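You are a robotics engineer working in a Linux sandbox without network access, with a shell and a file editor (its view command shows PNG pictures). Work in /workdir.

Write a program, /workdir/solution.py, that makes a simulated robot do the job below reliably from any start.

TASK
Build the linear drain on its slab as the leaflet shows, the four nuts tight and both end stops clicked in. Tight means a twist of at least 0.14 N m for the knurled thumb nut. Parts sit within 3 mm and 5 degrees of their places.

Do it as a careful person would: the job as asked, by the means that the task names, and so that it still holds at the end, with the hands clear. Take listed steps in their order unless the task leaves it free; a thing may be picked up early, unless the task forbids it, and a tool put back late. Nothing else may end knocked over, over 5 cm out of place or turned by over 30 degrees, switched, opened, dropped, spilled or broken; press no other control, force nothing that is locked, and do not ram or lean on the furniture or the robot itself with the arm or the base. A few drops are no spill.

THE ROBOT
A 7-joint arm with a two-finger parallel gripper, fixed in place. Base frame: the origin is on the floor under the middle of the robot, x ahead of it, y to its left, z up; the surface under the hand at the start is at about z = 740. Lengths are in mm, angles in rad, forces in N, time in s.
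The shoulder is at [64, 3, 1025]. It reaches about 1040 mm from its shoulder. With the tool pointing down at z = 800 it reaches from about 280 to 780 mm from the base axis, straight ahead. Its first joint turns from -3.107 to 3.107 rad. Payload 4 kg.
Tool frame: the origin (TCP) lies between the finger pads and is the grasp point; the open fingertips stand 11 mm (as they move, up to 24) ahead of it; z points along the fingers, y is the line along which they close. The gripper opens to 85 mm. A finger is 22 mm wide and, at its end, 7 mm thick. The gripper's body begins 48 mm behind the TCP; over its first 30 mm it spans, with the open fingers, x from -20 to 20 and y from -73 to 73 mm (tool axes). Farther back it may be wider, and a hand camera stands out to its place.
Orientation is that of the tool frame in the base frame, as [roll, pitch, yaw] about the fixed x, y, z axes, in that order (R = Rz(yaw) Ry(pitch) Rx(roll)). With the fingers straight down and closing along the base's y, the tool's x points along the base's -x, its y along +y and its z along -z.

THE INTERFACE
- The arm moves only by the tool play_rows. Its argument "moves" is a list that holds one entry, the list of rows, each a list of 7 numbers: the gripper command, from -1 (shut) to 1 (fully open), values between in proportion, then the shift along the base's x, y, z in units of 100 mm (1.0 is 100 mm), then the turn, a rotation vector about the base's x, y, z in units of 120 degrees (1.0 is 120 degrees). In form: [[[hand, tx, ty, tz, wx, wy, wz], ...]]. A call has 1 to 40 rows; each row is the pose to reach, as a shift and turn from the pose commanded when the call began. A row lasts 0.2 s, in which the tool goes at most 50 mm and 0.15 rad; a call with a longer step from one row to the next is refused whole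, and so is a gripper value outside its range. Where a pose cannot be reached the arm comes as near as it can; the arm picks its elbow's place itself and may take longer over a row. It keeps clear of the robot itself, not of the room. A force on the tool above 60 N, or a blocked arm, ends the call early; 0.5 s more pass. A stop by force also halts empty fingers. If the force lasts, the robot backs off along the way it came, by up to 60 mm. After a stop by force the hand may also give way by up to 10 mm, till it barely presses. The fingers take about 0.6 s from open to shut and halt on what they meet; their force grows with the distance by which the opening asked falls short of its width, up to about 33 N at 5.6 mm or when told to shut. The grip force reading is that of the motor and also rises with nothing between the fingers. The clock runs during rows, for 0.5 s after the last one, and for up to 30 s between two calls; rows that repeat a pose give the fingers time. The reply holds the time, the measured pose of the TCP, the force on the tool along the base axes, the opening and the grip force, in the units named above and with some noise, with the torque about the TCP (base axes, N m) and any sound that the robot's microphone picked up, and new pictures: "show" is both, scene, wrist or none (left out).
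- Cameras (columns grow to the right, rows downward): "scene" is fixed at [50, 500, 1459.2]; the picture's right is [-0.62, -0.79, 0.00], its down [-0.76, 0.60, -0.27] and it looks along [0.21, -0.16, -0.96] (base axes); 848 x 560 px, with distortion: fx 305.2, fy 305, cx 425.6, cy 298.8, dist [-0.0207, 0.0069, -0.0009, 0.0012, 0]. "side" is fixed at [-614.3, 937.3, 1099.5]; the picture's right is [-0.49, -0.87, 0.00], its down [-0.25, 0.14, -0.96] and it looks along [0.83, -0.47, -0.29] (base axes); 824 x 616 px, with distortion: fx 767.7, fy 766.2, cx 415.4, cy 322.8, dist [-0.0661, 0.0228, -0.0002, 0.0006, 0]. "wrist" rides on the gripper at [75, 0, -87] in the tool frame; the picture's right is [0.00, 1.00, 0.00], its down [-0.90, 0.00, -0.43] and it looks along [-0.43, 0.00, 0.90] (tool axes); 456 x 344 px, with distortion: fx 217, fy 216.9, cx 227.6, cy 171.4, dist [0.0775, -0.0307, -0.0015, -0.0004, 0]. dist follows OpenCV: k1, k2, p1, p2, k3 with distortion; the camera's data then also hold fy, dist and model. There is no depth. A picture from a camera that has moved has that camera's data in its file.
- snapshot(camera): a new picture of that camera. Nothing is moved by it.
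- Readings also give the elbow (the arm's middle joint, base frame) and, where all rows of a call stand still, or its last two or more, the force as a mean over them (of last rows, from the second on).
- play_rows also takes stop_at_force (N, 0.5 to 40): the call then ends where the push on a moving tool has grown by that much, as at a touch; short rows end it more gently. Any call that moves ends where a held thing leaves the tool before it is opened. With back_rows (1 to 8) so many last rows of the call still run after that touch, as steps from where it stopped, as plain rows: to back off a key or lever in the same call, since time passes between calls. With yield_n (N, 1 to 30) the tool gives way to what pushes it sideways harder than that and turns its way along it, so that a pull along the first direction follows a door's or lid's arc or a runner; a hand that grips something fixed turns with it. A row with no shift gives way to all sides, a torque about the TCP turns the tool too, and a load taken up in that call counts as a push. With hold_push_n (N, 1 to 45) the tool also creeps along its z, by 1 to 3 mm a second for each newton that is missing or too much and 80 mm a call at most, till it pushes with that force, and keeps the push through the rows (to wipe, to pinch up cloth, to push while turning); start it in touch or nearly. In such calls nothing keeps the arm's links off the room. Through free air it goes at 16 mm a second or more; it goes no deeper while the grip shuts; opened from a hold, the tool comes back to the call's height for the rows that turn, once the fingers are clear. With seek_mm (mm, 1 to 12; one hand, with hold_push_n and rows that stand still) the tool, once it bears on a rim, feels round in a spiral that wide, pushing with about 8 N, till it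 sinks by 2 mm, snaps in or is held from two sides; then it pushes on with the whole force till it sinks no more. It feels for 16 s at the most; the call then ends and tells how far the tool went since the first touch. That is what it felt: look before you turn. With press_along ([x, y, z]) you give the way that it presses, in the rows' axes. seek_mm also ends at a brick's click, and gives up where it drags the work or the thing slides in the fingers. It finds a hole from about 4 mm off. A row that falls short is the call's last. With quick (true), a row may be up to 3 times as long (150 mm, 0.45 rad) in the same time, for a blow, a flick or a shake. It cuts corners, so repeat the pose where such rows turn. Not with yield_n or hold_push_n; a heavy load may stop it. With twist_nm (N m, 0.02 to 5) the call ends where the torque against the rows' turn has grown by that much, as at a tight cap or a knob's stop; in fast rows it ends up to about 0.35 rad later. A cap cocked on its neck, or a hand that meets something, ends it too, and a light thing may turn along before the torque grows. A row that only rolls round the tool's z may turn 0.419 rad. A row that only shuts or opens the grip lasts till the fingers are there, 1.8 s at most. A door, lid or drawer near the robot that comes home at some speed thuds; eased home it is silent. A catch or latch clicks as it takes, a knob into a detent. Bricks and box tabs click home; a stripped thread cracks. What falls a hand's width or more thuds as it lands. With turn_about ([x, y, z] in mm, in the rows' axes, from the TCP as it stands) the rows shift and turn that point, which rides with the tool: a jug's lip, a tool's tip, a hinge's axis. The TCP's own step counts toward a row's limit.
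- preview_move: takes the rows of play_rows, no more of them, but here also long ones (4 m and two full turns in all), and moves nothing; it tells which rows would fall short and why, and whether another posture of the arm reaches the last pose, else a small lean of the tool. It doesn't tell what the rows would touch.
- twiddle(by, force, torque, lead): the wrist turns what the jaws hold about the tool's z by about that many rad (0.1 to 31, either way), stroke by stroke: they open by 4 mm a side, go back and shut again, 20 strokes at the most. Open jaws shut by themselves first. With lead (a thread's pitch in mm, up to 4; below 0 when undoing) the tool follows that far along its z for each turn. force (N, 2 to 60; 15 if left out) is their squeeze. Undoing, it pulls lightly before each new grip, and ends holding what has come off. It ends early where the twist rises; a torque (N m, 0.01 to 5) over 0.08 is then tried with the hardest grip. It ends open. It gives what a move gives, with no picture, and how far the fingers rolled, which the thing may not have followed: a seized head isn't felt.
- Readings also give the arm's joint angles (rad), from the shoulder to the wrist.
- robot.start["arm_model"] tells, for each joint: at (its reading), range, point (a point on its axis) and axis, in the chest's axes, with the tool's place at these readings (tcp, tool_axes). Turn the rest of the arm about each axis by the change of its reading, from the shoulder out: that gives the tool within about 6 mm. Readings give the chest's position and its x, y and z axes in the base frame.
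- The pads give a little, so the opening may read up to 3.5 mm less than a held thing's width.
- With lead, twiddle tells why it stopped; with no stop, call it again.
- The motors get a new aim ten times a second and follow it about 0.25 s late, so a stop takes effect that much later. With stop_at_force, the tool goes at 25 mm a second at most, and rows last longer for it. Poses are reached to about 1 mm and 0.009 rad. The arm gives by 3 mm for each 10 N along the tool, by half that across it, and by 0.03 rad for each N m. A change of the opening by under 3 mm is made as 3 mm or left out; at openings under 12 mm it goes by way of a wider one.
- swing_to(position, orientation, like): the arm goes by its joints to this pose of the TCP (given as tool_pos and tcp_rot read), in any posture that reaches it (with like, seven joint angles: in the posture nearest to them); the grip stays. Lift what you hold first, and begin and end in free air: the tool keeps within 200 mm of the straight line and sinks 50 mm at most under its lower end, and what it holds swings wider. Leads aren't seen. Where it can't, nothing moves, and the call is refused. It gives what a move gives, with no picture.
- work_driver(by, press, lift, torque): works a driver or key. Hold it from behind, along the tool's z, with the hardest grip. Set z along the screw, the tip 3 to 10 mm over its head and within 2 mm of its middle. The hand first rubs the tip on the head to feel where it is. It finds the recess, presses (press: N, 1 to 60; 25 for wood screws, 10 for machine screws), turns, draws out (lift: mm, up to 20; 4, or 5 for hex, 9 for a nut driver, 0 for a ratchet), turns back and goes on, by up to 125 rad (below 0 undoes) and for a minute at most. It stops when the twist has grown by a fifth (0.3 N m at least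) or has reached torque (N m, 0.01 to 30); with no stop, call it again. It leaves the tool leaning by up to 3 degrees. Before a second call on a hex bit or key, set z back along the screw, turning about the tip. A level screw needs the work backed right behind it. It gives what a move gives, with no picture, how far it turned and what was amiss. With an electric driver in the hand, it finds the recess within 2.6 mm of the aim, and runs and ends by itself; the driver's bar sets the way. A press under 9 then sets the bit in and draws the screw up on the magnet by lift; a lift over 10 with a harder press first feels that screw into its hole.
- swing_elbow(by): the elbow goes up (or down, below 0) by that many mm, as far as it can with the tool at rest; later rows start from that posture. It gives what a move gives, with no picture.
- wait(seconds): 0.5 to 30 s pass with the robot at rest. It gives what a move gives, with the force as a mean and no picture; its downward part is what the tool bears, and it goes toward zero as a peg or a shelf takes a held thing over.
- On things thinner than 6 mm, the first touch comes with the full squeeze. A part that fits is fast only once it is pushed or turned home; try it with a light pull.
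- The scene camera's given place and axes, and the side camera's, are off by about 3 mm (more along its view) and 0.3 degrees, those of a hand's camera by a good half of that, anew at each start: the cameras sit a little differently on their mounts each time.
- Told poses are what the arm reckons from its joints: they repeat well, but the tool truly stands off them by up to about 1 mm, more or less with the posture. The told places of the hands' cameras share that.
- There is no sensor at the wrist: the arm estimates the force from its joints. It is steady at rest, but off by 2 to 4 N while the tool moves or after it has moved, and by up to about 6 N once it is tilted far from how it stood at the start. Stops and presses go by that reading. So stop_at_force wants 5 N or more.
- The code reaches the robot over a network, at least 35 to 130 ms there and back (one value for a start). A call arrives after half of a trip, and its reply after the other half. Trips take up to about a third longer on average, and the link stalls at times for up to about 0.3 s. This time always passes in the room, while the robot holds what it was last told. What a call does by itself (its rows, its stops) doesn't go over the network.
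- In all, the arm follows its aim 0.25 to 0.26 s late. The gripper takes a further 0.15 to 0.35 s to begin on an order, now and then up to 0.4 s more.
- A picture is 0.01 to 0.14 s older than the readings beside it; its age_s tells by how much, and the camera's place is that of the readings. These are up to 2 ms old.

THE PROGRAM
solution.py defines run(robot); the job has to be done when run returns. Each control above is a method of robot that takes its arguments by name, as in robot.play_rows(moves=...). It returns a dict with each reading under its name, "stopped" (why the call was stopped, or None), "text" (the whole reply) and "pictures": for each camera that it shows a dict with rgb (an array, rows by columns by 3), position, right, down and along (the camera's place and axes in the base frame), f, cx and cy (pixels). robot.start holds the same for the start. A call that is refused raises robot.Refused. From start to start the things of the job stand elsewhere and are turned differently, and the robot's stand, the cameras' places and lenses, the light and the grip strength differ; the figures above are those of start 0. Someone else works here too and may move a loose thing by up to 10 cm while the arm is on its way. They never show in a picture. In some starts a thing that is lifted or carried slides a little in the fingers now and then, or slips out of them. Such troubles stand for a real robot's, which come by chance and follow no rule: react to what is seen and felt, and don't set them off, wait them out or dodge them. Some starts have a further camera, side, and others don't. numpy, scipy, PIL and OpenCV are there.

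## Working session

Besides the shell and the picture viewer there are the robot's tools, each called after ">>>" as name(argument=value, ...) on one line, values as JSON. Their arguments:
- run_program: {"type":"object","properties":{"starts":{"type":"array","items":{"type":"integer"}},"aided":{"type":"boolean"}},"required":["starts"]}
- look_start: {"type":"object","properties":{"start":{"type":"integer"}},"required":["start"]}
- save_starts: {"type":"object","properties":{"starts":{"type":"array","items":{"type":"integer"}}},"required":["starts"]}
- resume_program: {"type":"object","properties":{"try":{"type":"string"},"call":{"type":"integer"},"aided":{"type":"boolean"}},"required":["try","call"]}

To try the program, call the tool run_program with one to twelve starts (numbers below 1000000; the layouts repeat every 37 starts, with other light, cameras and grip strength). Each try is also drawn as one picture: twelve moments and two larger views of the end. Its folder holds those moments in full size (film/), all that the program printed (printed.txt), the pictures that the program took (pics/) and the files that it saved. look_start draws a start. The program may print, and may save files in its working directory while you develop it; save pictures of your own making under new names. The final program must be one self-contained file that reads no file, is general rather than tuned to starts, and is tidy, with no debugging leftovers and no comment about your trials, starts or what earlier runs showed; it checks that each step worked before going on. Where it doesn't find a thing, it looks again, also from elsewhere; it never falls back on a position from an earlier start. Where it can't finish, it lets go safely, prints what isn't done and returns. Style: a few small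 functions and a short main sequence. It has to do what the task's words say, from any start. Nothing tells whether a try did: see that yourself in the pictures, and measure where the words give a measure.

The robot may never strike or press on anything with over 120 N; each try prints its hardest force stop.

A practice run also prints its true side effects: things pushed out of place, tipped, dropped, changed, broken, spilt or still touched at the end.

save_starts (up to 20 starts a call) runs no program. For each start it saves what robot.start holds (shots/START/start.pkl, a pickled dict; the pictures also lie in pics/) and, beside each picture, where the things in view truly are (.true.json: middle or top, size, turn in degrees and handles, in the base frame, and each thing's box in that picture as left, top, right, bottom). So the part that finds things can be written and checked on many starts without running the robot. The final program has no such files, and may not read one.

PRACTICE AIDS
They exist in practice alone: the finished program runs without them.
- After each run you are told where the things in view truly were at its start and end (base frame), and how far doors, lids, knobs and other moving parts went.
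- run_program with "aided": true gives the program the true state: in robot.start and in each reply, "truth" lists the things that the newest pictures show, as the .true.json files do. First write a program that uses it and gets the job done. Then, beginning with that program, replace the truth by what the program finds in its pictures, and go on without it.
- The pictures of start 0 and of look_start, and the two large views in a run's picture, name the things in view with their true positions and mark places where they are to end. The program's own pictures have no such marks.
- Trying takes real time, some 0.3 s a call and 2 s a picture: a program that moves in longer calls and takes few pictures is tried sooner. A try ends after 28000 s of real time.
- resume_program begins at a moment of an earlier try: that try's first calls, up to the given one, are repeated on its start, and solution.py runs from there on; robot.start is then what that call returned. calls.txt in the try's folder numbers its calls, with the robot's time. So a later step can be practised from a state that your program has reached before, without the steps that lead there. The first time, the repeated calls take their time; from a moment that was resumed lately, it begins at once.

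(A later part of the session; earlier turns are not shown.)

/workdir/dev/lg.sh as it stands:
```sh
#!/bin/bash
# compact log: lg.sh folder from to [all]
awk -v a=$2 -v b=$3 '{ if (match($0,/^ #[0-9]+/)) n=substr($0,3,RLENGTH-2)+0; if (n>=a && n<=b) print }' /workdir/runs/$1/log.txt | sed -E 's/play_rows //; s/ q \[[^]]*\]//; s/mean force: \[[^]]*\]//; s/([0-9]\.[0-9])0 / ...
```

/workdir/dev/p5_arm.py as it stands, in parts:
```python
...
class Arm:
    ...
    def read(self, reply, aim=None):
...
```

>>> run_program(starts=[50,51,52,53,54,55,56,57,58,59,60,61])

```text
start 50: the program ran to its end; ended at 1945 s after 731 calls; force stops 0; side effects: none; picture: runs/018_start50/film.png
truly, at the start (base frame, mm): outlet seal middle [432.0, 339.0, 763.0], turned -44.0 degrees; height sleeve middle [493.0, 495.0, 748.0], turned 47.0 degrees; height sleeve middle [394.0, 203.0, 768.0], turned 87.0 degrees; height sleeve middle [428.0, 186.0, 768.0], turned -44.0 degrees; height sleeve middle [480.0, 147.0, 768.0], turned 103.0 degrees; drain channel middle [42.0, 804.0, 779.0], turned 48.0 degrees; support bridge middle [555.0, 318.0, 766.0], turned -44.0 degrees; support bridge middle [610.0, 258.0, 766.0], turned -58.0 degrees; odour trap middle [486.0, 287.0, 765.0], turned -44.0 degrees; hair sieve middle [540.0, 235.0, 767.0], turned -44.0 degrees; tile carrier middle [130.0, 723.0, 756.0], turned 48.0 degrees; stone strip middle [536.0, 447.0, 758.0], turned 46.0 degrees; stone strip middle [590.0, 395.0, 758.0], turned 46.0 degrees; stone strip middle [644.0, 343.0, 758.0], turned 46.0 degrees; knurled thumb nut middle [378.0, 307.0, 763.0], turned -92.0 degrees; knurled thumb nut middle [421.0, 260.0, 766.0], turned -44.0 degrees
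truly, at the end (base frame, mm): outlet seal middle [290.0, 559.0, 779.0], turned 52.0 degrees; height sleeve middle [190.0, 578.0, 776.0], turned -60.0 degrees; height sleeve middle [311.0, 458.0, 776.0], turned 134.0 degrees; height sleeve middle [271.0, 659.0, 776.0], turned 3.0 degrees; height sleeve middle [391.0, 538.0, 776.0], turned 150.0 degrees; drain channel middle [290.0, 558.0, 795.0], turned 135.0 degrees; support bridge middle [555.0, 318.0, 766.0], turned -44.0 degrees; support bridge middle [610.0, 258.0, 766.0], turned -58.0 degrees; odour trap middle [486.0, 287.0, 765.0], turned -44.0 degrees; hair sieve middle [540.0, 235.0, 767.0], turned -44.0 degrees; tile carrier middle [130.0, 723.0, 756.0], turned 48.0 degrees; stone strip middle [536.0, 447.0, 758.0], turned 46.0 degrees; stone strip middle [590.0, 395.0, 758.0], turned 46.0 degrees; stone strip middle [644.0, 343.0, 758.0], turned 46.0 degrees; knurled thumb nut middle [56.0, 760.0, 766.0], turned -71.0 degrees; knurled thumb nut middle [310.0, 458.0, 809.0], turned -38.0 degrees
Stopped, as the nut does not stay upright. Not done: nut, end stop, end stop, trap, sieve, bridge, bridge, carrier, strip, strip, strip.

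start 51: the program ran to its end; ended at 1821 s after 574 calls; force stops 0; side effects: none; picture: runs/018_start51/film.png
truly, at the start (base frame, mm): outlet seal middle [541.0, 251.0, 763.0], turned -45.0 degrees; height sleeve middle [441.0, 200.0, 768.0], turned 130.0 degrees; height sleeve middle [508.0, 122.0, 768.0], turned -12.0 degrees; height sleeve middle [748.0, 152.0, 748.0], turned 45.0 degrees; height sleeve middle [662.0, 257.0, 768.0], turned 45.0 degrees; drain channel middle [123.0, 685.0, 779.0], turned 45.0 degrees; support bridge middle [616.0, 93.0, 766.0], turned 85.0 degrees; support bridge middle [703.0, 188.0, 766.0], turned -45.0 degrees; odour trap middle [553.0, 51.0, 765.0], turned -80.0 degrees; hair sieve middle [647.0, 145.0, 767.0], turned -45.0 degrees; tile carrier middle [208.0, 601.0, 756.0], turned 45.0 degrees; stone strip middle [617.0, 359.0, 758.0], turned 130.0 degrees; stone strip middle [700.0, 304.0, 758.0], turned 45.0 degrees; stone strip middle [782.0, 215.0, 757.0], turned 144.0 degrees; knurled thumb nut middle [489.0, 211.0, 766.0], turned -45.0 degrees; knurled thumb nut middle [528.0, 172.0, 766.0], turned -45.0 degrees
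truly, at the end (base frame, mm): outlet seal middle [396.0, 452.0, 779.0], turned -15.0 degrees; height sleeve middle [376.0, 553.0, 776.0], turned 158.0 degrees; height sleeve middle [415.0, 352.0, 776.0], turned 21.0 degrees; height sleeve middle [296.0, 473.0, 776.0], turned -164.0 degrees; height sleeve middle [496.0, 433.0, 776.0], turned 92.0 degrees; drain channel middle [396.0, 453.0, 795.0], turned 135.0 degrees; support bridge middle [616.0, 93.0, 766.0], turned 85.0 degrees; support bridge middle [703.0, 188.0, 766.0], turned -45.0 degrees; odour trap middle [553.0, 51.0, 765.0], turned -80.0 degrees; hair sieve middle [647.0, 145.0, 767.0], turned -45.0 degrees; tile carrier middle [208.0, 601.0, 756.0], turned 45.0 degrees; stone strip middle [617.0, 359.0, 758.0], turned 130.0 degrees; stone strip middle [700.0, 304.0, 758.0], turned 45.0 degrees; stone strip middle [782.0, 215.0, 757.0], turned 144.0 degrees; knurled thumb nut middle [376.0, 553.0, 809.0], turned -30.0 degrees; knurled thumb nut middle [496.0, 433.0, 809.0], turned -37.0 degrees
Stopped, as no nut is to be seen. Not done: nut, end stop, end stop, trap, sieve, bridge, bridge, carrier, strip, strip, strip.

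start 52: the program ran to its end; ended at 1723 s after 455 calls; force stops 0; side effects: none; picture: runs/018_start52/film.png
truly, at the start (base frame, mm): outlet seal middle [470.0, 251.0, 763.0], turned -45.0 degrees; height sleeve middle [384.0, 177.0, 768.0], turned -45.0 degrees; height sleeve middle [424.0, 138.0, 768.0], turned -45.0 degrees; height sleeve middle [554.0, 139.0, 768.0], turned 124.0 degrees; height sleeve middle [507.0, 11.0, 756.0], turned -32.0 degrees; drain channel middle [46.0, 678.0, 779.0], turned 45.0 degrees; support bridge middle [593.0, 228.0, 766.0], turned -45.0 degrees; support bridge middle [342.0, 220.0, 748.0], turned -100.0 degrees; odour trap middle [523.0, 198.0, 765.0], turned -45.0 degrees; hair sieve middle [622.0, 176.0, 767.0], turned 116.0 degrees; tile carrier middle [131.0, 594.0, 756.0], turned 45.0 degrees; stone strip middle [576.0, 357.0, 758.0], turned 45.0 degrees; stone strip middle [629.0, 304.0, 758.0], turned 45.0 degrees; stone strip middle [696.0, 204.0, 757.0], turned -63.0 degrees; knurled thumb nut middle [418.0, 211.0, 766.0], turned -45.0 degrees; knurled thumb nut middle [457.0, 172.0, 766.0], turned -45.0 degrees
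truly, at the end (base frame, mm): outlet seal middle [324.0, 452.0, 779.0], turned -26.0 degrees; height sleeve middle [305.0, 552.0, 776.0], turned -11.0 degrees; height sleeve middle [345.0, 351.0, 776.0], turned -25.0 degrees; height sleeve middle [425.0, 431.0, 776.0], turned 158.0 degrees; height sleeve middle [225.0, 473.0, 776.0], turned 42.0 degrees; drain channel middle [325.0, 451.0, 795.0], turned 134.0 degrees; support bridge middle [373.0, 402.0, 809.0], turned -46.0 degrees; support bridge middle [275.0, 502.0, 809.0], turned 134.0 degrees; odour trap middle [325.0, 450.0, 790.0], turned -13.0 degrees; hair sieve middle [325.0, 450.0, 803.0], turned 173.0 degrees; tile carrier middle [326.0, 451.0, 823.0], turned 134.0 degrees; stone strip middle [380.0, 395.0, 829.0], turned 134.0 degrees; stone strip middle [324.0, 452.0, 829.0], turned 134.0 degrees; stone strip middle [269.0, 510.0, 829.0], turned -46.0 degrees; knurled thumb nut middle [344.0, 351.0, 809.0], turned -48.0 degrees; knurled thumb nut middle [306.0, 552.0, 809.0], turned -44.0 degrees
The drain is built.

start 53: the program ran to its end; ended at 1710 s after 463 calls; force stops 0; side effects: none; picture: runs/018_start53/film.png
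truly, at the start (base frame, mm): outlet seal middle [539.0, -12.0, 758.0], turned -145.0 degrees; height sleeve middle [479.0, 269.0, 748.0], turned 49.0 degrees; height sleeve middle [646.0, 42.0, 748.0], turned -136.0 degrees; height sleeve middle [583.0, 148.0, 768.0], turned 93.0 degrees; height sleeve middle [456.0, 84.0, 768.0], turned 155.0 degrees; drain channel middle [125.0, 671.0, 779.0], turned 44.0 degrees; support bridge middle [628.0, 192.0, 766.0], turned -45.0 degrees; support bridge middle [668.0, 153.0, 766.0], turned -45.0 degrees; odour trap middle [520.0, 184.0, 765.0], turned -150.0 degrees; hair sieve middle [612.0, 110.0, 767.0], turned -45.0 degrees; tile carrier middle [209.0, 585.0, 756.0], turned 44.0 degrees; stone strip middle [612.0, 322.0, 758.0], turned 45.0 degrees; stone strip middle [665.0, 269.0, 758.0], turned 45.0 degrees; stone strip middle [718.0, 216.0, 758.0], turned 45.0 degrees; knurled thumb nut middle [434.0, 198.0, 763.0], turned 128.0 degrees; knurled thumb nut middle [493.0, 136.0, 766.0], turned -45.0 degrees
truly, at the end (base frame, mm): outlet seal middle [360.0, 417.0, 779.0], turned -74.0 degrees; height sleeve middle [340.0, 518.0, 776.0], turned -43.0 degrees; height sleeve middle [260.0, 437.0, 776.0], turned 92.0 degrees; height sleeve middle [460.0, 398.0, 776.0], turned 123.0 degrees; height sleeve middle [381.0, 317.0, 776.0], turned -169.0 degrees; drain channel middle [361.0, 417.0, 795.0], turned 135.0 degrees; support bridge middle [311.0, 467.0, 809.0], turned -45.0 degrees; support bridge middle [411.0, 368.0, 809.0], turned -45.0 degrees; odour trap middle [361.0, 418.0, 790.0], turned -124.0 degrees; hair sieve middle [360.0, 417.0, 803.0], turned -2.0 degrees; tile carrier middle [361.0, 417.0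, 823.0], turned 135.0 degrees; stone strip middle [361.0, 417.0, 829.0], turned 135.0 degrees; stone strip middle [305.0, 474.0, 829.0], turned 135.0 degrees; stone strip middle [419.0, 360.0, 829.0], turned 135.0 degrees; knurled thumb nut middle [260.0, 437.0, 809.0], turned -68.0 degrees; knurled thumb nut middle [380.0, 317.0, 809.0], turned -29.0 degrees
The drain is built.

start 54: the program ran to its end; ended at 977 s after 497 calls; force stops 0; side effects: none; picture: runs/018_start54/film.png
truly, at the start (base frame, mm): outlet seal middle [506.0, 357.0, 763.0], turned -45.0 degrees; height sleeve middle [580.0, 130.0, 748.0], turned 36.0 degrees; height sleeve middle [673.0, 283.0, 768.0], turned 166.0 degrees; height sleeve middle [555.0, 124.0, 756.0], turned 97.0 degrees; height sleeve middle [517.0, 210.0, 768.0], turned -45.0 degrees; drain channel middle [112.0, 802.0, 779.0], turned 46.0 degrees; support bridge middle [628.0, 334.0, 766.0], turned -45.0 degrees; support bridge middle [471.0, 156.0, 748.0], turned 121.0 degrees; odour trap middle [571.0, 296.0, 765.0], turned 121.0 degrees; hair sieve middle [612.0, 251.0, 767.0], turned -45.0 degrees; tile carrier middle [199.0, 719.0, 756.0], turned 46.0 degrees; stone strip middle [612.0, 463.0, 758.0], turned 45.0 degrees; stone strip middle [665.0, 410.0, 758.0], turned 45.0 degrees; stone strip middle [718.0, 357.0, 758.0], turned 45.0 degrees; knurled thumb nut middle [453.0, 317.0, 766.0], turned -45.0 degrees; knurled thumb nut middle [493.0, 278.0, 766.0], turned -45.0 degrees
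truly, at the end (base frame, mm): outlet seal middle [360.0, 559.0, 779.0], turned -29.0 degrees; height sleeve middle [580.0, 130.0, 748.0], turned 36.0 degrees; height sleeve middle [461.0, 539.0, 776.0], turned -167.0 degrees; height sleeve middle [486.0, 341.0, 768.0], turned -4.0 degrees; height sleeve middle [381.0, 459.0, 776.0], turned -14.0 degrees; drain channel middle [112.0, 802.0, 779.0], turned 46.0 degrees; support bridge middle [628.0, 334.0, 766.0], turned -45.0 degrees; support bridge middle [471.0, 156.0, 748.0], turned 121.0 degrees; odour trap middle [571.0, 296.0, 765.0], turned 121.0 degrees; hair sieve middle [612.0, 251.0, 767.0], turned -45.0 degrees; tile carrier middle [199.0, 719.0, 756.0], turned 46.0 degrees; stone strip middle [612.0, 463.0, 758.0], turned 45.0 degrees; stone strip middle [665.0, 410.0, 758.0], turned 45.0 degrees; stone strip middle [718.0, 357.0, 758.0], turned 45.0 degrees; knurled thumb nut middle [434.0, 267.0, 766.0], turned -51.0 degrees; knurled thumb nut middle [493.0, 278.0, 766.0], turned -45.0 degrees
Stopped, as the sleeve does not stay upright. Not done: sleeve, sleeve, channel, nut, nut, nut, nut, end stop, end stop, trap, sieve, bridge, bridge, carrier, strip, strip, strip.

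start 55: the program ran to its end; ended at 300 s after 128 calls; force stops 0; side effects: none; picture: runs/018_start55/film.png
truly, at the start (base frame, mm): outlet seal middle [541.0, 251.0, 763.0], turned -45.0 degrees; height sleeve middle [506.0, 50.0, 748.0], turned -46.0 degrees; height sleeve middle [436.0, 182.0, 768.0], turned 104.0 degrees; height sleeve middle [802.0, 198.0, 748.0], turned -114.0 degrees; height sleeve middle [650.0, 107.0, 768.0], turned 26.0 degrees; drain channel middle [138.0, 684.0, 779.0], turned 47.0 degrees; support bridge middle [748.0, 169.0, 748.0], turned 169.0 degrees; support bridge middle [631.0, 139.0, 766.0], turned -48.0 degrees; odour trap middle [594.0, 198.0, 765.0], turned -45.0 degrees; hair sieve middle [655.0, 221.0, 767.0], turned -76.0 degrees; tile carrier middle [226.0, 603.0, 756.0], turned 47.0 degrees; stone strip middle [647.0, 357.0, 758.0], turned 45.0 degrees; stone strip middle [700.0, 304.0, 758.0], turned 45.0 degrees; stone strip middle [753.0, 251.0, 758.0], turned 45.0 degrees; knurled thumb nut middle [489.0, 211.0, 766.0], turned -45.0 degrees; knurled thumb nut middle [528.0, 172.0, 766.0], turned -45.0 degrees
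truly, at the end (base frame, mm): outlet seal middle [396.0, 453.0, 779.0], turned -12.0 degrees; height sleeve middle [376.0, 552.0, 776.0], turned 75.0 degrees; height sleeve middle [417.0, 352.0, 776.0], turned 122.0 degrees; height sleeve middle [802.0, 198.0, 748.0], turned -114.0 degrees; height sleeve middle [496.0, 432.0, 776.0], turned 102.0 degrees; drain channel middle [138.0, 684.0, 779.0], turned 47.0 degrees; support bridge middle [748.0, 169.0, 748.0], turned 169.0 degrees; support bridge middle [631.0, 139.0, 766.0], turned -48.0 degrees; odour trap middle [594.0, 198.0, 765.0], turned -45.0 degrees; hair sieve middle [655.0, 221.0, 767.0], turned -76.0 degrees; tile carrier middle [226.0, 603.0, 756.0], turned 47.0 degrees; stone strip middle [647.0, 357.0, 758.0], turned 45.0 degrees; stone strip middle [700.0, 304.0, 758.0], turned 45.0 degrees; stone strip middle [753.0, 251.0, 758.0], turned 45.0 degrees; knurled thumb nut middle [489.0, 211.0, 766.0], turned -45.0 degrees; knurled thumb nut middle [528.0, 172.0, 766.0], turned -45.0 degrees
Stopped, as there is no way to grip the sleeve. Not done: sleeve, channel, nut, nut, nut, nut, end stop, end stop, trap, sieve, bridge, bridge, carrier, strip, strip, strip.

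start 56: the program ran to its end; ended at 1997 s after 576 calls; force stops 0; side effects: none; picture: runs/018_start56/film.png
truly, at the start (base frame, mm): outlet seal middle [435.0, 216.0, 763.0], turned -45.0 degrees; height sleeve middle [409.0, 88.0, 768.0], turned -61.0 degrees; height sleeve middle [409.0, 36.0, 756.0], turned 31.0 degrees; height sleeve middle [342.0, 79.0, 748.0], turned -47.0 degrees; height sleeve middle [558.0, 57.0, 756.0], turned -84.0 degrees; drain channel middle [15.0, 637.0, 779.0], turned 45.0 degrees; support bridge middle [557.0, 192.0, 766.0], turned -45.0 degrees; support bridge middle [597.0, 153.0, 766.0], turned -45.0 degrees; odour trap middle [498.0, 153.0, 765.0], turned -139.0 degrees; hair sieve middle [541.0, 110.0, 767.0], turned -45.0 degrees; tile carrier middle [100.0, 553.0, 756.0], turned 45.0 degrees; stone strip middle [541.0, 322.0, 758.0], turned 45.0 degrees; stone strip middle [594.0, 269.0, 758.0], turned 45.0 degrees; stone strip middle [647.0, 216.0, 758.0], turned 45.0 degrees; knurled thumb nut middle [383.0, 176.0, 766.0], turned -45.0 degrees; knurled thumb nut middle [422.0, 136.0, 766.0], turned -45.0 degrees
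truly, at the end (base frame, mm): outlet seal middle [290.0, 417.0, 779.0], turned -54.0 degrees; height sleeve middle [390.0, 397.0, 776.0], turned -37.0 degrees; height sleeve middle [270.0, 517.0, 776.0], turned 94.0 degrees; height sleeve middle [190.0, 437.0, 776.0], turned -41.0 degrees; height sleeve middle [310.0, 317.0, 776.0], turned -43.0 degrees; drain channel middle [290.0, 417.0, 795.0], turned 135.0 degrees; support bridge middle [241.0, 468.0, 809.0], turned -45.0 degrees; support bridge middle [339.0, 368.0, 809.0], turned -45.0 degrees; odour trap middle [290.0, 418.0, 790.0], turned -115.0 degrees; hair sieve middle [290.0, 418.0, 803.0], turned 8.0 degrees; tile carrier middle [290.0, 418.0, 823.0], turned 135.0 degrees; stone strip middle [231.0, 479.0, 831.0], turned 135.0 degrees; stone strip middle [347.0, 361.0, 829.0], turned 135.0 degrees; stone strip middle [291.0, 417.0, 829.0], turned 135.0 degrees; knurled thumb nut middle [270.0, 517.0, 809.0], turned -44.0 degrees; knurled thumb nut middle [391.0, 397.0, 809.0], turned -38.0 degrees
The drain is built.

start 57: the program ran to its end; ended at 1655 s after 445 calls; force stops 0; side effects: none; picture: runs/018_start57/film.png
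truly, at the start (base frame, mm): outlet seal middle [529.0, 315.0, 763.0], turned -41.0 degrees; height sleeve middle [433.0, 263.0, 768.0], turned 14.0 degrees; height sleeve middle [523.0, 111.0, 748.0], turned 125.0 degrees; height sleeve middle [622.0, 107.0, 748.0], turned 51.0 degrees; height sleeve middle [673.0, 280.0, 768.0], turned 105.0 degrees; drain channel middle [134.0, 771.0, 779.0], turned 45.0 degrees; support bridge middle [757.0, 242.0, 748.0], turned 85.0 degrees; support bridge middle [699.0, 185.0, 748.0], turned 54.0 degrees; odour trap middle [586.0, 265.0, 765.0], turned -41.0 degrees; hair sieve middle [642.0, 216.0, 767.0], turned -41.0 degrees; tile carrier middle [164.0, 631.0, 756.0], turned 53.0 degrees; stone strip middle [628.0, 428.0, 758.0], turned 49.0 degrees; stone strip middle [684.0, 378.0, 758.0], turned 49.0 degrees; stone strip middle [741.0, 329.0, 758.0], turned 49.0 degrees; knurled thumb nut middle [480.0, 271.0, 766.0], turned -41.0 degrees; knurled thumb nut middle [522.0, 235.0, 766.0], turned -41.0 degrees
truly, at the end (base frame, mm): outlet seal middle [396.0, 523.0, 779.0], turned -15.0 degrees; height sleeve middle [497.0, 503.0, 776.0], turned 18.0 degrees; height sleeve middle [296.0, 543.0, 776.0], turned 120.0 degrees; height sleeve middle [376.0, 623.0, 776.0], turned 163.0 degrees; height sleeve middle [416.0, 422.0, 776.0], turned 122.0 degrees; drain channel middle [396.0, 524.0, 795.0], turned 135.0 degrees; support bridge middle [645.0, 248.0, 760.0], turned -139.0 degrees; support bridge middle [699.0, 185.0, 748.0], turned 54.0 degrees; odour trap middle [396.0, 523.0, 790.0], turned -20.0 degrees; hair sieve middle [397.0, 523.0, 803.0], turned 1.0 degrees; tile carrier middle [164.0, 631.0,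 756.0], turned 53.0 degrees; stone strip middle [628.0, 428.0, 758.0], turned 49.0 degrees; stone strip middle [684.0, 378.0, 758.0], turned 49.0 degrees; stone strip middle [741.0, 329.0, 758.0], turned 49.0 degrees; knurled thumb nut middle [296.0, 543.0, 809.0], turned -25.0 degrees; knurled thumb nut middle [376.0, 623.0, 809.0], turned -31.0 degrees
Stopped, as the bridge is not in the fingers. Not done: bridge, bridge, carrier, strip, strip, strip.

start 58: the program ran to its end; ended at 1360 s after 390 calls; force stops 0; side effects: none; picture: runs/018_start58/film.png
truly, at the start (base frame, mm): outlet seal middle [506.0, 286.0, 763.0], turned -45.0 degrees; height sleeve middle [419.0, 213.0, 768.0], turned -45.0 degrees; height sleeve middle [459.0, 173.0, 768.0], turned -45.0 degrees; height sleeve middle [499.0, 134.0, 768.0], turned -45.0 degrees; height sleeve middle [482.0, 85.0, 748.0], turned 130.0 degrees; drain channel middle [99.0, 712.0, 779.0], turned 45.0 degrees; support bridge middle [628.0, 263.0, 766.0], turned -45.0 degrees; support bridge middle [668.0, 223.0, 766.0], turned -45.0 degrees; odour trap middle [559.0, 233.0, 765.0], turned -45.0 degrees; hair sieve middle [619.0, 151.0, 767.0], turned -151.0 degrees; tile carrier middle [184.0, 628.0, 756.0], turned 45.0 degrees; stone strip middle [612.0, 392.0, 758.0], turned 45.0 degrees; stone strip middle [665.0, 339.0, 758.0], turned 45.0 degrees; stone strip middle [718.0, 286.0, 758.0], turned 45.0 degrees; knurled thumb nut middle [426.0, 297.0, 754.0], turned 136.0 degrees; knurled thumb nut middle [493.0, 207.0, 766.0], turned -45.0 degrees
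truly, at the end (base frame, mm): outlet seal middle [360.0, 487.0, 779.0], turned -24.0 degrees; height sleeve middle [381.0, 387.0, 776.0], turned -30.0 degrees; height sleeve middle [341.0, 588.0, 776.0], turned -14.0 degrees; height sleeve middle [461.0, 467.0, 776.0], turned -16.0 degrees; height sleeve middle [260.0, 507.0, 776.0], turned 119.0 degrees; drain channel middle [360.0, 488.0, 795.0], turned 135.0 degrees; support bridge middle [628.0, 263.0, 766.0], turned -45.0 degrees; support bridge middle [668.0, 223.0, 766.0], turned -45.0 degrees; odour trap middle [559.0, 233.0, 765.0], turned -45.0 degrees; hair sieve middle [619.0, 150.0, 767.0], turned -151.0 degrees; tile carrier middle [184.0, 628.0, 756.0], turned 45.0 degrees; stone strip middle [612.0, 392.0, 758.0], turned 45.0 degrees; stone strip middle [665.0, 339.0, 758.0], turned 45.0 degrees; stone strip middle [718.0, 286.0, 758.0], turned 45.0 degrees; knurled thumb nut middle [146.0, 740.0, 763.0], turned 66.0 degrees; knurled thumb nut middle [381.0, 387.0, 809.0], turned -48.0 degrees
Stopped, as the nut is not where it was. Not done: nut, end stop, end stop, trap, sieve, bridge, bridge, carrier, strip, strip, strip.

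start 59: the program ran to its end; ended at 1553 s after 455 calls; force stops 0; side effects: none; picture: runs/018_start59/film.png
truly, at the start (base frame, mm): outlet seal middle [506.0, 286.0, 763.0], turned -45.0 degrees; height sleeve middle [428.0, 278.0, 756.0], turned 80.0 degrees; height sleeve middle [494.0, 81.0, 748.0], turned -22.0 degrees; height sleeve middle [394.0, 220.0, 768.0], turned -38.0 degrees; height sleeve middle [554.0, 97.0, 768.0], turned 127.0 degrees; drain channel middle [85.0, 709.0, 779.0], turned 46.0 degrees; support bridge middle [628.0, 263.0, 766.0], turned -45.0 degrees; support bridge middle [794.0, 269.0, 748.0], turned 144.0 degrees; odour trap middle [559.0, 233.0, 765.0], turned -45.0 degrees; hair sieve middle [663.0, 229.0, 767.0], turned 112.0 degrees; tile carrier middle [171.0, 625.0, 756.0], turned 46.0 degrees; stone strip middle [612.0, 392.0, 758.0], turned 45.0 degrees; stone strip middle [665.0, 339.0, 758.0], turned 45.0 degrees; stone strip middle [718.0, 286.0, 758.0], turned 45.0 degrees; knurled thumb nut middle [453.0, 247.0, 766.0], turned -45.0 degrees; knurled thumb nut middle [493.0, 207.0, 766.0], turned -45.0 degrees
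truly, at the end (base frame, mm): outlet seal middle [361.0, 487.0, 779.0], turned -6.0 degrees; height sleeve middle [342.0, 588.0, 776.0], turned 68.0 degrees; height sleeve middle [261.0, 508.0, 776.0], turned 168.0 degrees; height sleeve middle [461.0, 467.0, 776.0], turned -22.0 degrees; height sleeve middle [381.0, 387.0, 776.0], turned 156.0 degrees; drain channel middle [361.0, 487.0, 795.0], turned 135.0 degrees; support bridge middle [628.0, 263.0, 766.0], turned -45.0 degrees; support bridge middle [794.0, 269.0, 748.0], turned 144.0 degrees; odour trap middle [559.0, 233.0, 765.0], turned -45.0 degrees; hair sieve middle [663.0, 229.0, 767.0], turned 112.0 degrees; tile carrier middle [171.0, 625.0, 756.0], turned 46.0 degrees; stone strip middle [612.0, 392.0, 758.0], turned 45.0 degrees; stone strip middle [665.0, 339.0, 758.0], turned 45.0 degrees; stone strip middle [718.0, 286.0, 758.0], turned 45.0 degrees; knurled thumb nut middle [341.0, 588.0, 809.0], turned -51.0 degrees; knurled thumb nut middle [461.0, 467.0, 809.0], turned -53.0 degrees
Stopped, as the nut is not where it was. Not done: nut, end stop, end stop, trap, sieve, bridge, bridge, carrier, strip, strip, strip.

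start 60: the program ran to its end; ended at 1342 s after 398 calls; force stops 0; side effects: none; picture: runs/018_start60/film.png
truly, at the start (base frame, mm): outlet seal middle [470.0, 322.0, 763.0], turned -45.0 degrees; height sleeve middle [506.0, 100.0, 768.0], turned -6.0 degrees; height sleeve middle [379.0, 198.0, 748.0], turned -39.0 degrees; height sleeve middle [397.0, 251.0, 768.0], turned -37.0 degrees; height sleeve middle [432.0, 123.0, 748.0], turned -48.0 degrees; drain channel middle [77.0, 770.0, 779.0], turned -139.0 degrees; support bridge middle [593.0, 298.0, 766.0], turned -45.0 degrees; support bridge middle [659.0, 244.0, 760.0], turned -115.0 degrees; odour trap middle [523.0, 269.0, 765.0], turned -45.0 degrees; hair sieve middle [576.0, 216.0, 767.0], turned -45.0 degrees; tile carrier middle [141.0, 658.0, 756.0], turned 46.0 degrees; stone strip middle [576.0, 428.0, 758.0], turned 45.0 degrees; stone strip middle [629.0, 375.0, 758.0], turned 45.0 degrees; stone strip middle [682.0, 322.0, 758.0], turned 45.0 degrees; knurled thumb nut middle [418.0, 282.0, 766.0], turned -45.0 degrees; knurled thumb nut middle [457.0, 243.0, 766.0], turned -45.0 degrees
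truly, at the end (base frame, mm): outlet seal middle [325.0, 523.0, 779.0], turned -24.0 degrees; height sleeve middle [426.0, 503.0, 776.0], turned 39.0 degrees; height sleeve middle [226.0, 543.0, 776.0], turned -90.0 degrees; height sleeve middle [346.0, 423.0, 776.0], turned -21.0 degrees; height sleeve middle [305.0, 623.0, 776.0], turned -135.0 degrees; drain channel middle [325.0, 524.0, 795.0], turned -45.0 degrees; support bridge middle [593.0, 298.0, 766.0], turned -45.0 degrees; support bridge middle [659.0, 244.0, 760.0], turned -115.0 degrees; odour trap middle [523.0, 269.0, 765.0], turned -45.0 degrees; hair sieve middle [576.0, 216.0, 767.0], turned -45.0 degrees; tile carrier middle [141.0, 658.0, 756.0], turned 46.0 degrees; stone strip middle [576.0, 428.0, 758.0], turned 45.0 degrees; stone strip middle [629.0, 375.0, 758.0], turned 45.0 degrees; stone strip middle [682.0, 322.0, 758.0], turned 45.0 degrees; knurled thumb nut middle [345.0, 423.0, 809.0], turned -52.0 degrees; knurled thumb nut middle [426.0, 503.0, 809.0], turned -36.0 degrees
Stopped, as the nut is not where it was. Not done: nut, end stop, end stop, trap, sieve, bridge, bridge, carrier, strip, strip, strip.

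start 61: the program crashed; ended at 1326 s after 375 calls; force stops 0; side effects: ld nut3 is still touched; ld left is still touched; picture: runs/018_start61/film.png
truly, at the start (base frame, mm): outlet seal middle [499.0, 283.0, 763.0], turned -46.0 degrees; height sleeve middle [486.0, 108.0, 768.0], turned 89.0 degrees; height sleeve middle [665.0, 153.0, 748.0], turned -108.0 degrees; height sleeve middle [561.0, 126.0, 768.0], turned -22.0 degrees; height sleeve middle [383.0, 221.0, 768.0], turned 79.0 degrees; drain channel middle [99.0, 735.0, 779.0], turned 45.0 degrees; support bridge middle [621.0, 257.0, 766.0], turned -46.0 degrees; support bridge middle [535.0, 248.0, 766.0], turned 130.0 degrees; odour trap middle [443.0, 149.0, 765.0], turned 43.0 degrees; hair sieve middle [602.0, 188.0, 767.0], turned -47.0 degrees; tile carrier middle [152.0, 607.0, 756.0], turned -130.0 degrees; stone strip middle [607.0, 387.0, 758.0], turned 44.0 degrees; stone strip middle [659.0, 333.0, 758.0], turned 44.0 degrees; stone strip middle [711.0, 279.0, 758.0], turned 44.0 degrees; knurled thumb nut middle [446.0, 244.0, 766.0], turned -46.0 degrees; knurled thumb nut middle [505.0, 200.0, 763.0], turned 93.0 degrees
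truly, at the end (base frame, mm): outlet seal middle [361.0, 488.0, 779.0], turned -29.0 degrees; height sleeve middle [341.0, 588.0, 776.0], turned 128.0 degrees; height sleeve middle [261.0, 507.0, 776.0], turned 164.0 degrees; height sleeve middle [461.0, 468.0, 776.0], turned 8.0 degrees; height sleeve middle [381.0, 388.0, 776.0], turned 91.0 degrees; drain channel middle [361.0, 489.0, 795.0], turned 135.0 degrees; support bridge middle [621.0, 257.0, 766.0], turned -46.0 degrees; support bridge middle [535.0, 248.0, 766.0], turned 130.0 degrees; odour trap middle [443.0, 149.0, 765.0], turned 43.0 degrees; hair sieve middle [602.0, 188.0, 767.0], turned -47.0 degrees; tile carrier middle [151.0, 608.0, 756.0], turned -129.0 degrees; stone strip middle [607.0, 387.0, 758.0], turned 44.0 degrees; stone strip middle [659.0, 333.0, 758.0], turned 44.0 degrees; stone strip middle [711.0, 279.0, 758.0], turned 44.0 degrees; knurled thumb nut middle [461.0, 468.0, 809.0], turned -57.0 degrees; knurled thumb nut middle [341.0, 588.0, 809.0], turned -71.0 degrees
Stopped, as the arm did not get there with the nut. Not done: nut, end stop, end stop, trap, sieve, bridge, bridge, carrier, strip, strip, strip.
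Traceback (most recent call last):
  File "solution.py", line 1314, in run
    build(bench, *work[0])
    ~~~~~^^^^^^^^^^^^^^^^^
  File "solution.py", line 1303, in build
    raise trouble
  File "solution.py", line 1284, in build
    bench.load.put_aside()
    ~~~~~~~~~~~~~~~~~~~~^^
  File "solution.py", line 1102, in put_aside
    return self.set_down(place, opening)
           ~~~~~~~~~~~~~^^^^^^^^^^^^^^^^
  File "solution.py", line 1089, in set_down
    self.carry(shifted(place, Z * 10))
    ~~~~~~~~~~^^^^^^^^^^^^^^^^^^^^^^^^
  File "solution.py", line 1078, in carry
    raise Mishap(f'the arm did not get there with the {self.thing.kind}')
<run_path>.Mishap: the arm did not get there with the nut

During handling of the above exception, another exception occurred:

Traceback (most recent call last):
  File "solution.py", line 1321, in run
    bench.load.put_aside()
    ~~~~~~~~~~~~~~~~~~~~^^
  File "solution.py", line 1102, in put_aside
    return self.set_down(place, opening)
           ~~~~~~~~~~~~~^^^^^^^^^^^^^^^^
  File "solution.py", line 1089, in set_down
    self.carry(shifted(place, Z * 10))
    ~~~~~~~~~~^^^^^^^^^^^^^^^^^^^^^^^^
  File "solution.py", line 1078, in carry
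    raise Mishap(f'the arm did not get there with the {self.thing.kind}')
<run_path>.Mishap: the arm did not get there with the nut
```

```bash
cd /workdir/runs; for s in 50 51 52 53 54 55 56 57 58 59 60 61; do echo "== $s: $(grep -m1 STATE 018_start$s/log.txt) | last $(grep STATE 018_start$s/log.txt | tail -1)"; grep MISHAP 018_start$s/log.txt | uniq -c | cut -c1-90 | head -8; done
```

```text
== 50: STATE 31 built 0 loose 20 cpu 46 | last STATE 351 built 9 loose 11 cpu 70
      1 MISHAP the seal is not in the fingers
      2 MISHAP the sleeve does not stay upright
      1 MISHAP the nut is not where it was
      7 MISHAP the nut does not stay upright
== 51: STATE 31 built 0 loose 19 cpu 49 | last STATE 229 built 9 loose 10 cpu 62
      8 MISHAP no nut is to be seen
== 52: STATE 31 built 0 loose 20 cpu 56 | last STATE 454 built 20 loose 0 cpu 83
      1 MISHAP the arm did not get there with the channel
      2 MISHAP there is no way to grip the strip
      1 MISHAP the strip is not in the fingers
== 53: STATE 31 built 0 loose 20 cpu 38 | last STATE 462 built 20 loose 0 cpu 67
== 54: STATE 31 built 0 loose 20 cpu 46 | last STATE 80 built 3 loose 17 cpu 51
      8 MISHAP the sleeve does not stay upright
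== 55: STATE 31 built 0 loose 20 cpu 43 | last STATE 111 built 4 loose 16 cpu 49
      9 MISHAP there is no way to grip the sleeve
== 56: STATE 31 built 0 loose 20 cpu 39 | last STATE 575 built 20 loose 0 cpu 76
      1 MISHAP the seal is not where it was
      5 MISHAP the fingers did not get round the nut
      1 MISHAP the arm did not get there with the strip
      2 MISHAP the strip does not go into its seat
== 57: STATE 31 built 0 loose 20 cpu 36 | last STATE 337 built 14 loose 6 cpu 56
      1 MISHAP the bridge does not stay upright
      1 MISHAP the bridge is not in the fingers
      1 MISHAP the bridge is not where it was
      1 MISHAP the bridge is not in the fingers
      1 MISHAP the bridge is not where it was
      1 MISHAP the bridge is not in the fingers
      1 MISHAP the bridge is not where it was
      1 MISHAP the bridge is not in the fingers
== 58: STATE 31 built 0 loose 20 cpu 43 | last STATE 255 built 9 loose 11 cpu 58
      8 MISHAP the nut is not where it was
== 59: STATE 31 built 0 loose 20 cpu 48 | last STATE 254 built 9 loose 11 cpu 63
      1 MISHAP the nut is not where it was
      1 MISHAP no nut is to be seen
      2 MISHAP the nut is not where it was
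      1 MISHAP no nut is to be seen
      3 MISHAP the nut is not where it was
== 60: STATE 31 built 0 loose 19 cpu 54 | last STATE 251 built 9 loose 11 cpu 77
      8 MISHAP the nut is not where it was
== 61: STATE 31 built 0 loose 20 cpu 44 | last STATE 344 built 9 loose 11 cpu 67
      2 MISHAP the sleeve does not stay upright
      1 MISHAP the nut is not where it was
      7 MISHAP the arm did not get there with the nut
```

```bash
cd /workdir/dev
grep -v "^ #" /workdir/runs/018_start52/log.txt | grep -v "^found\|^refit" | cut -c1-150 | head -150
```

```text
slab <slab [325.3 452.8 760.8] z[-0. -0. 1.] x-44.9 s1.02> [2.34 1.84 -0.02 1.85 1.42 0.23] [219.16 216.32 206.58]
STATE 31 built 0 loose 20 cpu 56
building <seal [469.7 251.6 763.9] z[0. 0. 1.] x-95.1 s0.93> 0.01 23 23 39.91 60.13
held seal [0.33 0.01 -0.31 1.18] 0.51 [0.57 -0.06 -2.85 -0.91] 0.55
host [0.06 0.18 0.06 0.01] 0.66 986.06
lowered [0.36 0.36 0.83]
pushed [0.46 0.46 0.63]
inspected seal [-0.9 0.61 -0.03 -0.07] 0.85
heard 
STATE 48 built 1 loose 19 cpu 57
building <sleeve [553.2 139.6 768.8] z[-0. 0. 1.] x87.0 s0.90> 0.01 31 31 12.00 45.13
held sleeve [0.46 -0.09 -0.22 0.33] 0.79 [0.46 -0.09 -0.22 0.33] 0.79
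host [-0.22 -0.34 0.01 -0.02] 0.68 985.52
lowered [0.24 -0.21 0.1]
inspected sleeve [-0.48 -0.13 0.02 0.] 0.88
heard 
STATE 64 built 2 loose 18 cpu 58
building <sleeve [423.2 138. 768.8] z[-0. -0. 1.] x-3.2 s0.91> 0.02 31 31 26.79 45.13
held sleeve [0.2 -0.04 -0.15 -0.49] 0.66 [0.2 -0.04 -0.15 -0.49] 0.66
host [-0.34 -0.12 -0.02 -0.01] 0.74 646.79
lowered [0.2 -0.52 0.26]
inspected sleeve [-0.06 -0.12 0.02 -0.] 0.84
heard 
STATE 80 built 3 loose 17 cpu 60
building <sleeve [383.6 178.5 768.8] z[0. 0. 1.] x-3.0 s0.92> 0.01 31 31 27.03 60.13
held sleeve [0.33 -0.07 -0.05 0.09] 0.68 [0.33 -0.07 -0.05 0.09] 0.68
host [0.07 0.02 0.08 0.02] 0.75 925.96
lowered [0.1 -0.08 0.17]
inspected sleeve [-0.36 0.21 0.02 0.] 0.85
heard 
STATE 96 built 4 loose 16 cpu 61
building <sleeve [507.1 11.2 759.9] z[-0.02 -0.01 1.] x134.6 s0.98> 0.01 31 31 -0.42 75.13
held sleeve [0.58 -0.05 0.03 -0.39] 0.72 [0.58 -0.05 0.03 -0.39] 0.72
host [0.14 0.52 0.07 -0.] 0.69 685.22
lowered [-0.07 0.2 0.27]
inspected sleeve [-1.11 1.03 0.02 0.] 0.84
heard 
STATE 112 built 5 loose 15 cpu 62
building <channel [45.9 678.8 780.5] z[-0. 0. 1.] x45.3 s1.01> 0.21 72 72 45.30 135.13
held channel [1.39 -0.35 -0.58 0.21] 0.78 [1.39 -0.35 -0.58 0.21] 0.78
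host [0.3 0.3 -0.08 -0.02] 0.84 263.11
lowered [0.39 0.26 3.62]
sought [-1.51 -0.64 2.72]
pushed [-1.61 -0.64 2.62]
MISHAP the arm did not get there with the channel
inspected channel [-1.23 -0.96 0.07 -0.29] 0.92
heard 
STATE 131 built 6 loose 14 cpu 64
building <nut [496.6 132.6 766.8] z[-0. 0. 1.] x90.4 s0.98> 0.01 36 36 15.42 45.13
held nut [-0. -0.11 -0.04 0.07] 0.76 [-0. -0.11 -0.04 0.07] 0.76
host [-0.57 -1.32 0.03 -0.1] 0.79 750.53
lowered [0.74 0.08 5.92]
inspected nut [-0.29 -0.81 0.87 -0.] 0.93
pressed -0.18
heard 
STATE 159 built 7 loose 13 cpu 66
building <nut [417.5 212.3 766.8] z[0. 0. 1.] x-63.9 s0.99> 0.02 36 36 26.07 45.13
held nut [-0.24 -0.14 -0.2 -0.11] 0.77 [0.48 -0.08 -1.63 -3.18] 0.70
host [-0.42 -0.76 0.02 -0.2] 0.84 363.19
lowered [-0.04 -1.04 6.21]
inspected nut [-1.43 -1.29 0.51 -0.] 0.97
pressed -0.09
heard 
STATE 187 built 8 loose 12 cpu 67
building <nut [457. 172.8 766.8] z[0. 0. 1.] x-91.9 s1.00> 0.02 36 36 28.13 60.13
held nut [0.11 -0.16 -0.37 0.05] 0.82 [0.11 -0.16 -0.37 0.05] 0.82
host [0.06 -1.05 0.02 -0.17] 0.81 800.06
lowered [0.54 0.02 6.29]
inspected nut [0.27 -0.37 1.37 -0.] 0.90
pressed -0.20
heard 
STATE 215 built 9 loose 11 cpu 68
turning <nut [538.7 78.9 764.2] z[0.62 -0.79 -0.] x38.1 s0.90> 3.68 22.80 37 tool [-0.79 -0.62 0. -0.36 0.46 -0.81] <nut [543.1 453.3 754.8] z[-0. 0. 
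held nut [1.04 -0.08 0.54 -0.16] 0.72 [0.16 -0.06 1.72 -0.21] 0.68
building <nut [541.9 454.1 754.8] z[0. -0. 1.] x122.0 s0.65> 0.02 36 36 47.03 60.13
held nut [0.17 -0.16 -0.48 0.58] 0.82 [0.17 -0.16 -0.48 0.58] 0.82
host [-0.14 -0.5 0.01 -0.16] 0.82 349.34
lowered [-0.11 -0.55 6.54]
inspected nut [-0.59 -0.26 0.85 -0.] 0.94
pressed -0.11
heard 
STATE 257 built 10 loose 10 cpu 71
building <end stop [512.9 306.6 768.8] z[0. 0. 1.] x134.1 s0.87> 0.02 24 24 44.13 44.84
held end stop [0.19 -0.08 -0.11 0.19] 0.57 [0.19 -0.08 -0.11 0.19] 0.57
host [0.17 -0.66 -0.07 -0.14] 0.73 1103.25
lowered [-0.09 -0.21 22.39]
sought [-0.69 -1.61 -0.11]
pushed [-0.79 -1.71 -0.41]
inspected end stop [-0.62 0.1 0. -0.6] 0.93
heard snap
STATE 275 built 11 loose 9 cpu 72
building <end stop [552.2 267.1 768.8] z[-0. 0. 1.] x134.8 s0.87> 0.07 24 24 44.78 44.69
held end stop [-0.11 -0.08 -0.37 0.56] 0.59 [0.47 -0.11 -1.81 0.31] 0.68
host [0.2 0.22 0.14 -0.11] 0.70 1139.60
lowered [0.12 0.46 1.38]
pushed [0.12 -0.24 0.28]
inspected end stop [0.16 0.56 0.03 -0.09] 0.86
heard snap
STATE 292 built 12 loose 8 cpu 73
building <trap [522.5 198.5 766.4] z[-0. -0. 1.] x-27.6 s0.78> 0.03 57 57 17.40 44.58
held trap [-0.2 -0.29 -0.06 -0.69] 0.70 [-0.2 -0.29 -0.06 -0.69] 0.70
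host [-0.07 -0.23 0.08 -0.03] 0.68 1264.30
lowered [-0.51 -0.38 13.34]
sought [-0.81 -1.18 -1.56]
pushed [-0.81 -1.08 -1.66]
inspected trap [0.35 -0.63 -0. 0.01] 0.43
inspected trap [-0.16 -0.43 -0.06 0.05] 0.75
heard 
STATE 312 built 13 loose 7 cpu 75
building <sieve [621. 176.5 767.8] z[-0. -0. 1.] x-167.2 s0.90> 0.01 26 26 12.80 59.55
held sieve [0.02 -0.04 0.13 -0.45] 0.56 [0.02 -0.04 0.13 -0.45] 0.56
host [-0.12 0.01 -0.15 -0.01] 0.72 1551.31
lowered [0.24 -0.37 11.05]
sought [0.64 -2.37 -2.05]
inspected sieve [-0.49 -1.7 -0.06 0.01] 0.77
heard 
STATE 329 built 14 loose 6 cpu 76
building <bridge [592. 227.6 766.6] z[-0. -0. 1.] x135.2 s0.93> 0.05 30 30 45.23 44.53
held bridge [-0.02 -0.03 -0.24 0.27] 0.59 [-1.92 -0.03 0.02 0.73] 0.67
host [-0.21 -0.18 -0.24 0.03] 0.74 1336.46
lowered [0.46 0.3 0.06]
inspected bridge [-0.21 0.21 -0. -0.15] 0.96
heard 
STATE 345 built 15 loose 5 cpu 77
turning <bridge [341.9 220.3 748.8] z[-0.7 0.72 -0.] x-46.0 s0.94> 6.09 51.00 61 tool [0.72 0.7 -0. 0.35 -0.36 -0.87] <bridge [543.6 235.5 766.6] z[0.
held bridge [0.09 -0.02 1.07 0.89] 0.86 [-0.32 -0.02 1.77 1.34] 0.86
building <bridge [542.2 236.3 766.6] z[-0. 0. 1.] x120.5 s0.88> 0.04 30 30 30.47 44.56
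held bridge [-0.12 -0.05 0.28 -0.35] 0.69 [-2.54 -0.04 5.01 -0.6] 0.76
host [0.41 0.37 0.05 0.] 0.67 1339.70
lowered [0.11 0.13 -0.32]
inspected bridge [-0.33 0.43 0.05 0.09] 0.99
heard 
STATE 374 built 16 loose 4 cpu 78
building <carrier [131.1 594.7 757.] z[0. 0. 1.] x45.4 s0.91> 0.19 60 60 45.38 134.56
held carrier [0.01 -0.09 1.68 0.03] 0.79 [0.01 -0.09 1.68 0.03] 0.79
host [0.66 -0.03 -0.04 -0.03] 0.56 333.44
lowered [0.07 -0.34 -1.23]
inspected carrier [0.14 -0.61 -0.56 0.11] 0.97
heard 
STATE 390 built 17 loose 3 cpu 79
building <strip [628.8 304.1 758.7] z[0. -0. 1.] x45.1 s1.12> 0.15 53 53 45.11 134.65
held strip [0.82 -0.06 0.49 0.78] 0.74 [0.68 -0.06 0.8 0.58] 0.74
host [0.18 0.18 -0.01 -0.09] 0.64 507.98
lowered [0.34 0.25 2.88]
sought [0.84 -2.85 2.28]
inspected strip [0.32 -1.13 0.05 0.17] 0.77
heard 
STATE 407 built 18 loose 2 cpu 80
building <strip [575.9 357.1 758.7] z[0. -0. 1.] x45.1 s1.10> 0.16 53 53 45.10 134.56
held strip [0.63 -0.36 0.91 -0.04] 0.67 [0. -0.2 2.13 -0.84] 0.64
```

```bash
cd /workdir/dev; cat > stats.py <<'EOF'
import sys,glob,re,numpy as np
np.set_printoptions(precision=1,suppress=True,linewidth=200)
rows={}
for d in sorted(sum((glob.glob(f'/workdir/runs/{a}*') for a in sys.argv[1:]),[])):
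    kind=None
    try: L=open(d+'/log.txt').read().split('\n')
    except: continue
    for l in L:
        if l.startswith('building'): kind=re.match(r'building <([a-z ]+) ',l).group(1)
        m=re.match(r'(lowered|sought|pushed) \[(.*)\]',l)
        if m:
            v=list(map(float,m.group(2).split()))
            if m.group(1)=='lowered': rows.setdefault(kind,[]).append(f"\n" [:0]+f" |{d.split('start')[1]}: {v[2]:.1f}")
            elif m.group(1)=='sought': rows[kind].append(f" S({v[0]:.1f},{v[1]:.1f},{v[2]:.1f})")
            else: rows[kind].append(f" P{v[2]:.1f}")
for k,v in rows.items():
    s=''.join(v)
    s=re.sub(r'\|(\d+):((?:[^|]*))',lambda m:m.group(0),s)
    print(k,':',s)
EOF
python3 stats.py 018; ./lg.sh 018_start52 119 130 | cut -c1-260
```

```text
seal :  |50: 0.8 P0.6 |51: 9.7 S(-0.5,-1.1,-1.6) P-1.6 |52: 0.8 P0.6 |53: 0.2 P0.1 |54: 0.8 P0.8 |55: 1.4 P1.4 |56: 9.5 S(-0.8,-0.1,-0.3) P-0.6 |57: 2.6 S(0.1,2.6,2.3) P2.3 |58: 2.0 P1.9 |59: 1.7 P1.7 |60: 1.6 P1.1 |61: 0.7 P0.4
sleeve :  |50: 0.5 |50: 0.3 |50: 0.6 |50: 45.0 S(-0.6,-0.2,0.3) |51: -0.1 |51: 44.0 S(-1.8,-1.9,-0.6) |51: -0.1 |51: 0.6 |52: 0.1 |52: 0.3 |52: 0.2 |52: 0.3 |53: 0.3 |53: 0.1 |53: 0.5 |53: 0.5 |54: 0.6 |54: 0.8 |55: 0.9 |55: 0.0 |55: 0.6 |56: 0.4 |56: -0.8 |56: 0.8 |56: 0.3 |57: 0.0 |57: 0.4 |57: 0.2 |57: 0.5 |58: 0.8 |58: -0.1 |58: 0.8 |58: 44.3 S(-1.2,-0.1,-0.5) |59: -0.1 |59: 0.3 |59: -0.2 |59: 0.0 |60: 0.5 |60: 0.3 |60: 0.2 |60: 0.1 |61: 0.1 |61: 0.3 |61: 0.1 |61: 44.6 S(-0.0,-1.8,0.1)
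channel :  |50: 0.7 P0.4 |51: 0.5 P0.3 |52: 3.6 S(-1.5,-0.6,2.7) P2.6 |53: 1.4 P1.4 |56: 0.9 P0.9 |57: 1.1 P1.1 |58: 16.4 S(-0.5,-1.5,0.6) P0.5 |59: 14.3 S(0.6,-1.1,-0.2) P-0.2 |60: 0.9 P0.8 |61: 1.2 P1.2
nut :  |50: 5.7 |50: 10.4 S(-0.1,1.7,5.8) |50: 6.4 |51: 5.1 |51: 5.5 |51: 5.8 |52: 5.9 |52: 6.2 |52: 6.3 |52: 6.5 |53: 6.4 |53: 10.8 S(-0.1,-1.0,5.7) |53: 6.3 |53: 6.6 |56: 6.1 |56: 5.6 |56: 6.6 |56: 6.1 |57: 6.3 |57: 6.2 |57: 6.2 |57: 6.0 |58: 6.2 |58: 5.9 |58: 5.7 |59: 5.7 |59: 5.8 |59: 6.4 |60: 5.6 |60: 6.2 |60: 5.7 |61: 5.8 |61: 5.9 |61: 6.5
end stop :  |52: 22.4 S(-0.7,-1.6,-0.1) P-0.4 |52: 1.4 P0.3 |53: 1.9 P0.7 |53: 22.8 S(-0.2,0.1,1.9) P0.5 |56: 1.8 P-7.5 |56: 22.9 S(0.3,-0.9,1.3) P-7.7 |57: 21.5 S(-1.1,-0.3,1.2) P-0.1 |57: 21.1 S(-0.8,-0.5,1.1) P-0.5
trap :  |52: 13.3 S(-0.8,-1.2,-1.6) P-1.7 |53: 12.4 S(-1.3,-0.2,-2.3) P-2.5 |56: -1.5 P-2.0 |57: -0.5 P-0.5
sieve :  |52: 11.1 S(0.6,-2.4,-2.0) |53: -1.1 |56: -1.3 |57: -1.1
bridge :  |52: 0.1 |52: -0.3 |53: 21.3 S(-0.5,-0.3,-1.2) |53: 18.1 S(-1.8,-2.1,-5.9) |56: 0.1 |56: -0.1
carrier :  |52: -1.2 |53: 0.6 |56: 0.3
strip :  |52: 2.9 S(0.8,-2.9,2.3) |52: 8.6 S(-1.9,4.1,1.7) |53: 1.7 |53: 1.7 |53: 1.1 |56: 7.9 S(-1.6,-3.3,5.0) |56: 5.6 S(-0.6,3.5,1.8) |56: 8.3 S(1.0,-2.9,3.3) |56: 3.1 S(3.5,-1.6,2.8) |56: 3.0 S(-1.3,2.7,1.8) |56: 9.5 S(-0.2,-0.9,3.6) |56: 8.3 S(1.3,-2.7,3.2) |56: 6.4 S(2.7,-5.3,4.1) |56: 8.8 S(0.2,-2.1,2.7) |56: 8.5 S(1.3,-3.4,2.6) |56: 8.3 S(4.1,-3.1,3.0) |56: 6.4 S(0.8,0.6,2.4)
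 #119 t299.2 [45.6 678.6 808.] F [0.6 1. 0.] w 57.9 g 26.7  
 #120 t301.5 [45.7 679. 834.2] F [0.7 1.2 -3.9] w 57.9 g 26.4 
 #121 t306.7 [325.4 452.2 848.8] F [-1. 0.6 -4.] w 57.9 g 26.8  
held channel [1.39 -0.35 -0.58 0.21] 0.78 [1.39 -0.35 -0.58 0.21] 0.78
host [0.3 0.3 -0.08 -0.02] 0.84 263.11
 #123 t308.5 [326.7 452.7 845.] F [0.3 -1.1 -5.2] w 57.9 g 27.0 
 #124 {'stop_at_force': 6} t311.6 [327.3 452.5 826.5] F [-0.2 0.5 -2.7] w 57.9 g 26.5 stopped in row 13: the force on the tool changed by as much as was asked STOP
lowered [0.39 0.26 3.62]
 #125 {'hold_push_n': 10, 'seek_mm': 3, 'press_along': [0, 0, -1]} t328.8 [325.4 451.6 825.6] F [3.1 3.9 0.6] w 57.9 g 26.4  | the tool went since the first touch: [-1.9, -0.8, -0.7] 
sought [-1.51 -0.64 2.72]
 #126 {'hold_push_n': 15, 'press_along': [0, 0, -1]} t330.9 [325.3 451.6 825.5] F [3. 0.8 10.7] w 57.9 g 27.1  
pushed [-1.61 -0.64 2.62]
 #127 t332.7 [325.6 450.9 839.] F [2.1 2.1 -4.6] w 57.9 g 26.6  
MISHAP the arm did not get there with the channel
 #128 t334.3 [325.8 451.2 841.1] F [0.1 1.5 -0.5] w 73.0 g 0.0  
 #129 t335.9 [325.1 451. 871.4] F [-1. -0.3 -0.5] w 73.0 g 0.0 
 #130 t340.5 [298. 406.1 912.4] F [0.3 1.2 1.2] w 85.1 g 0.0  
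```

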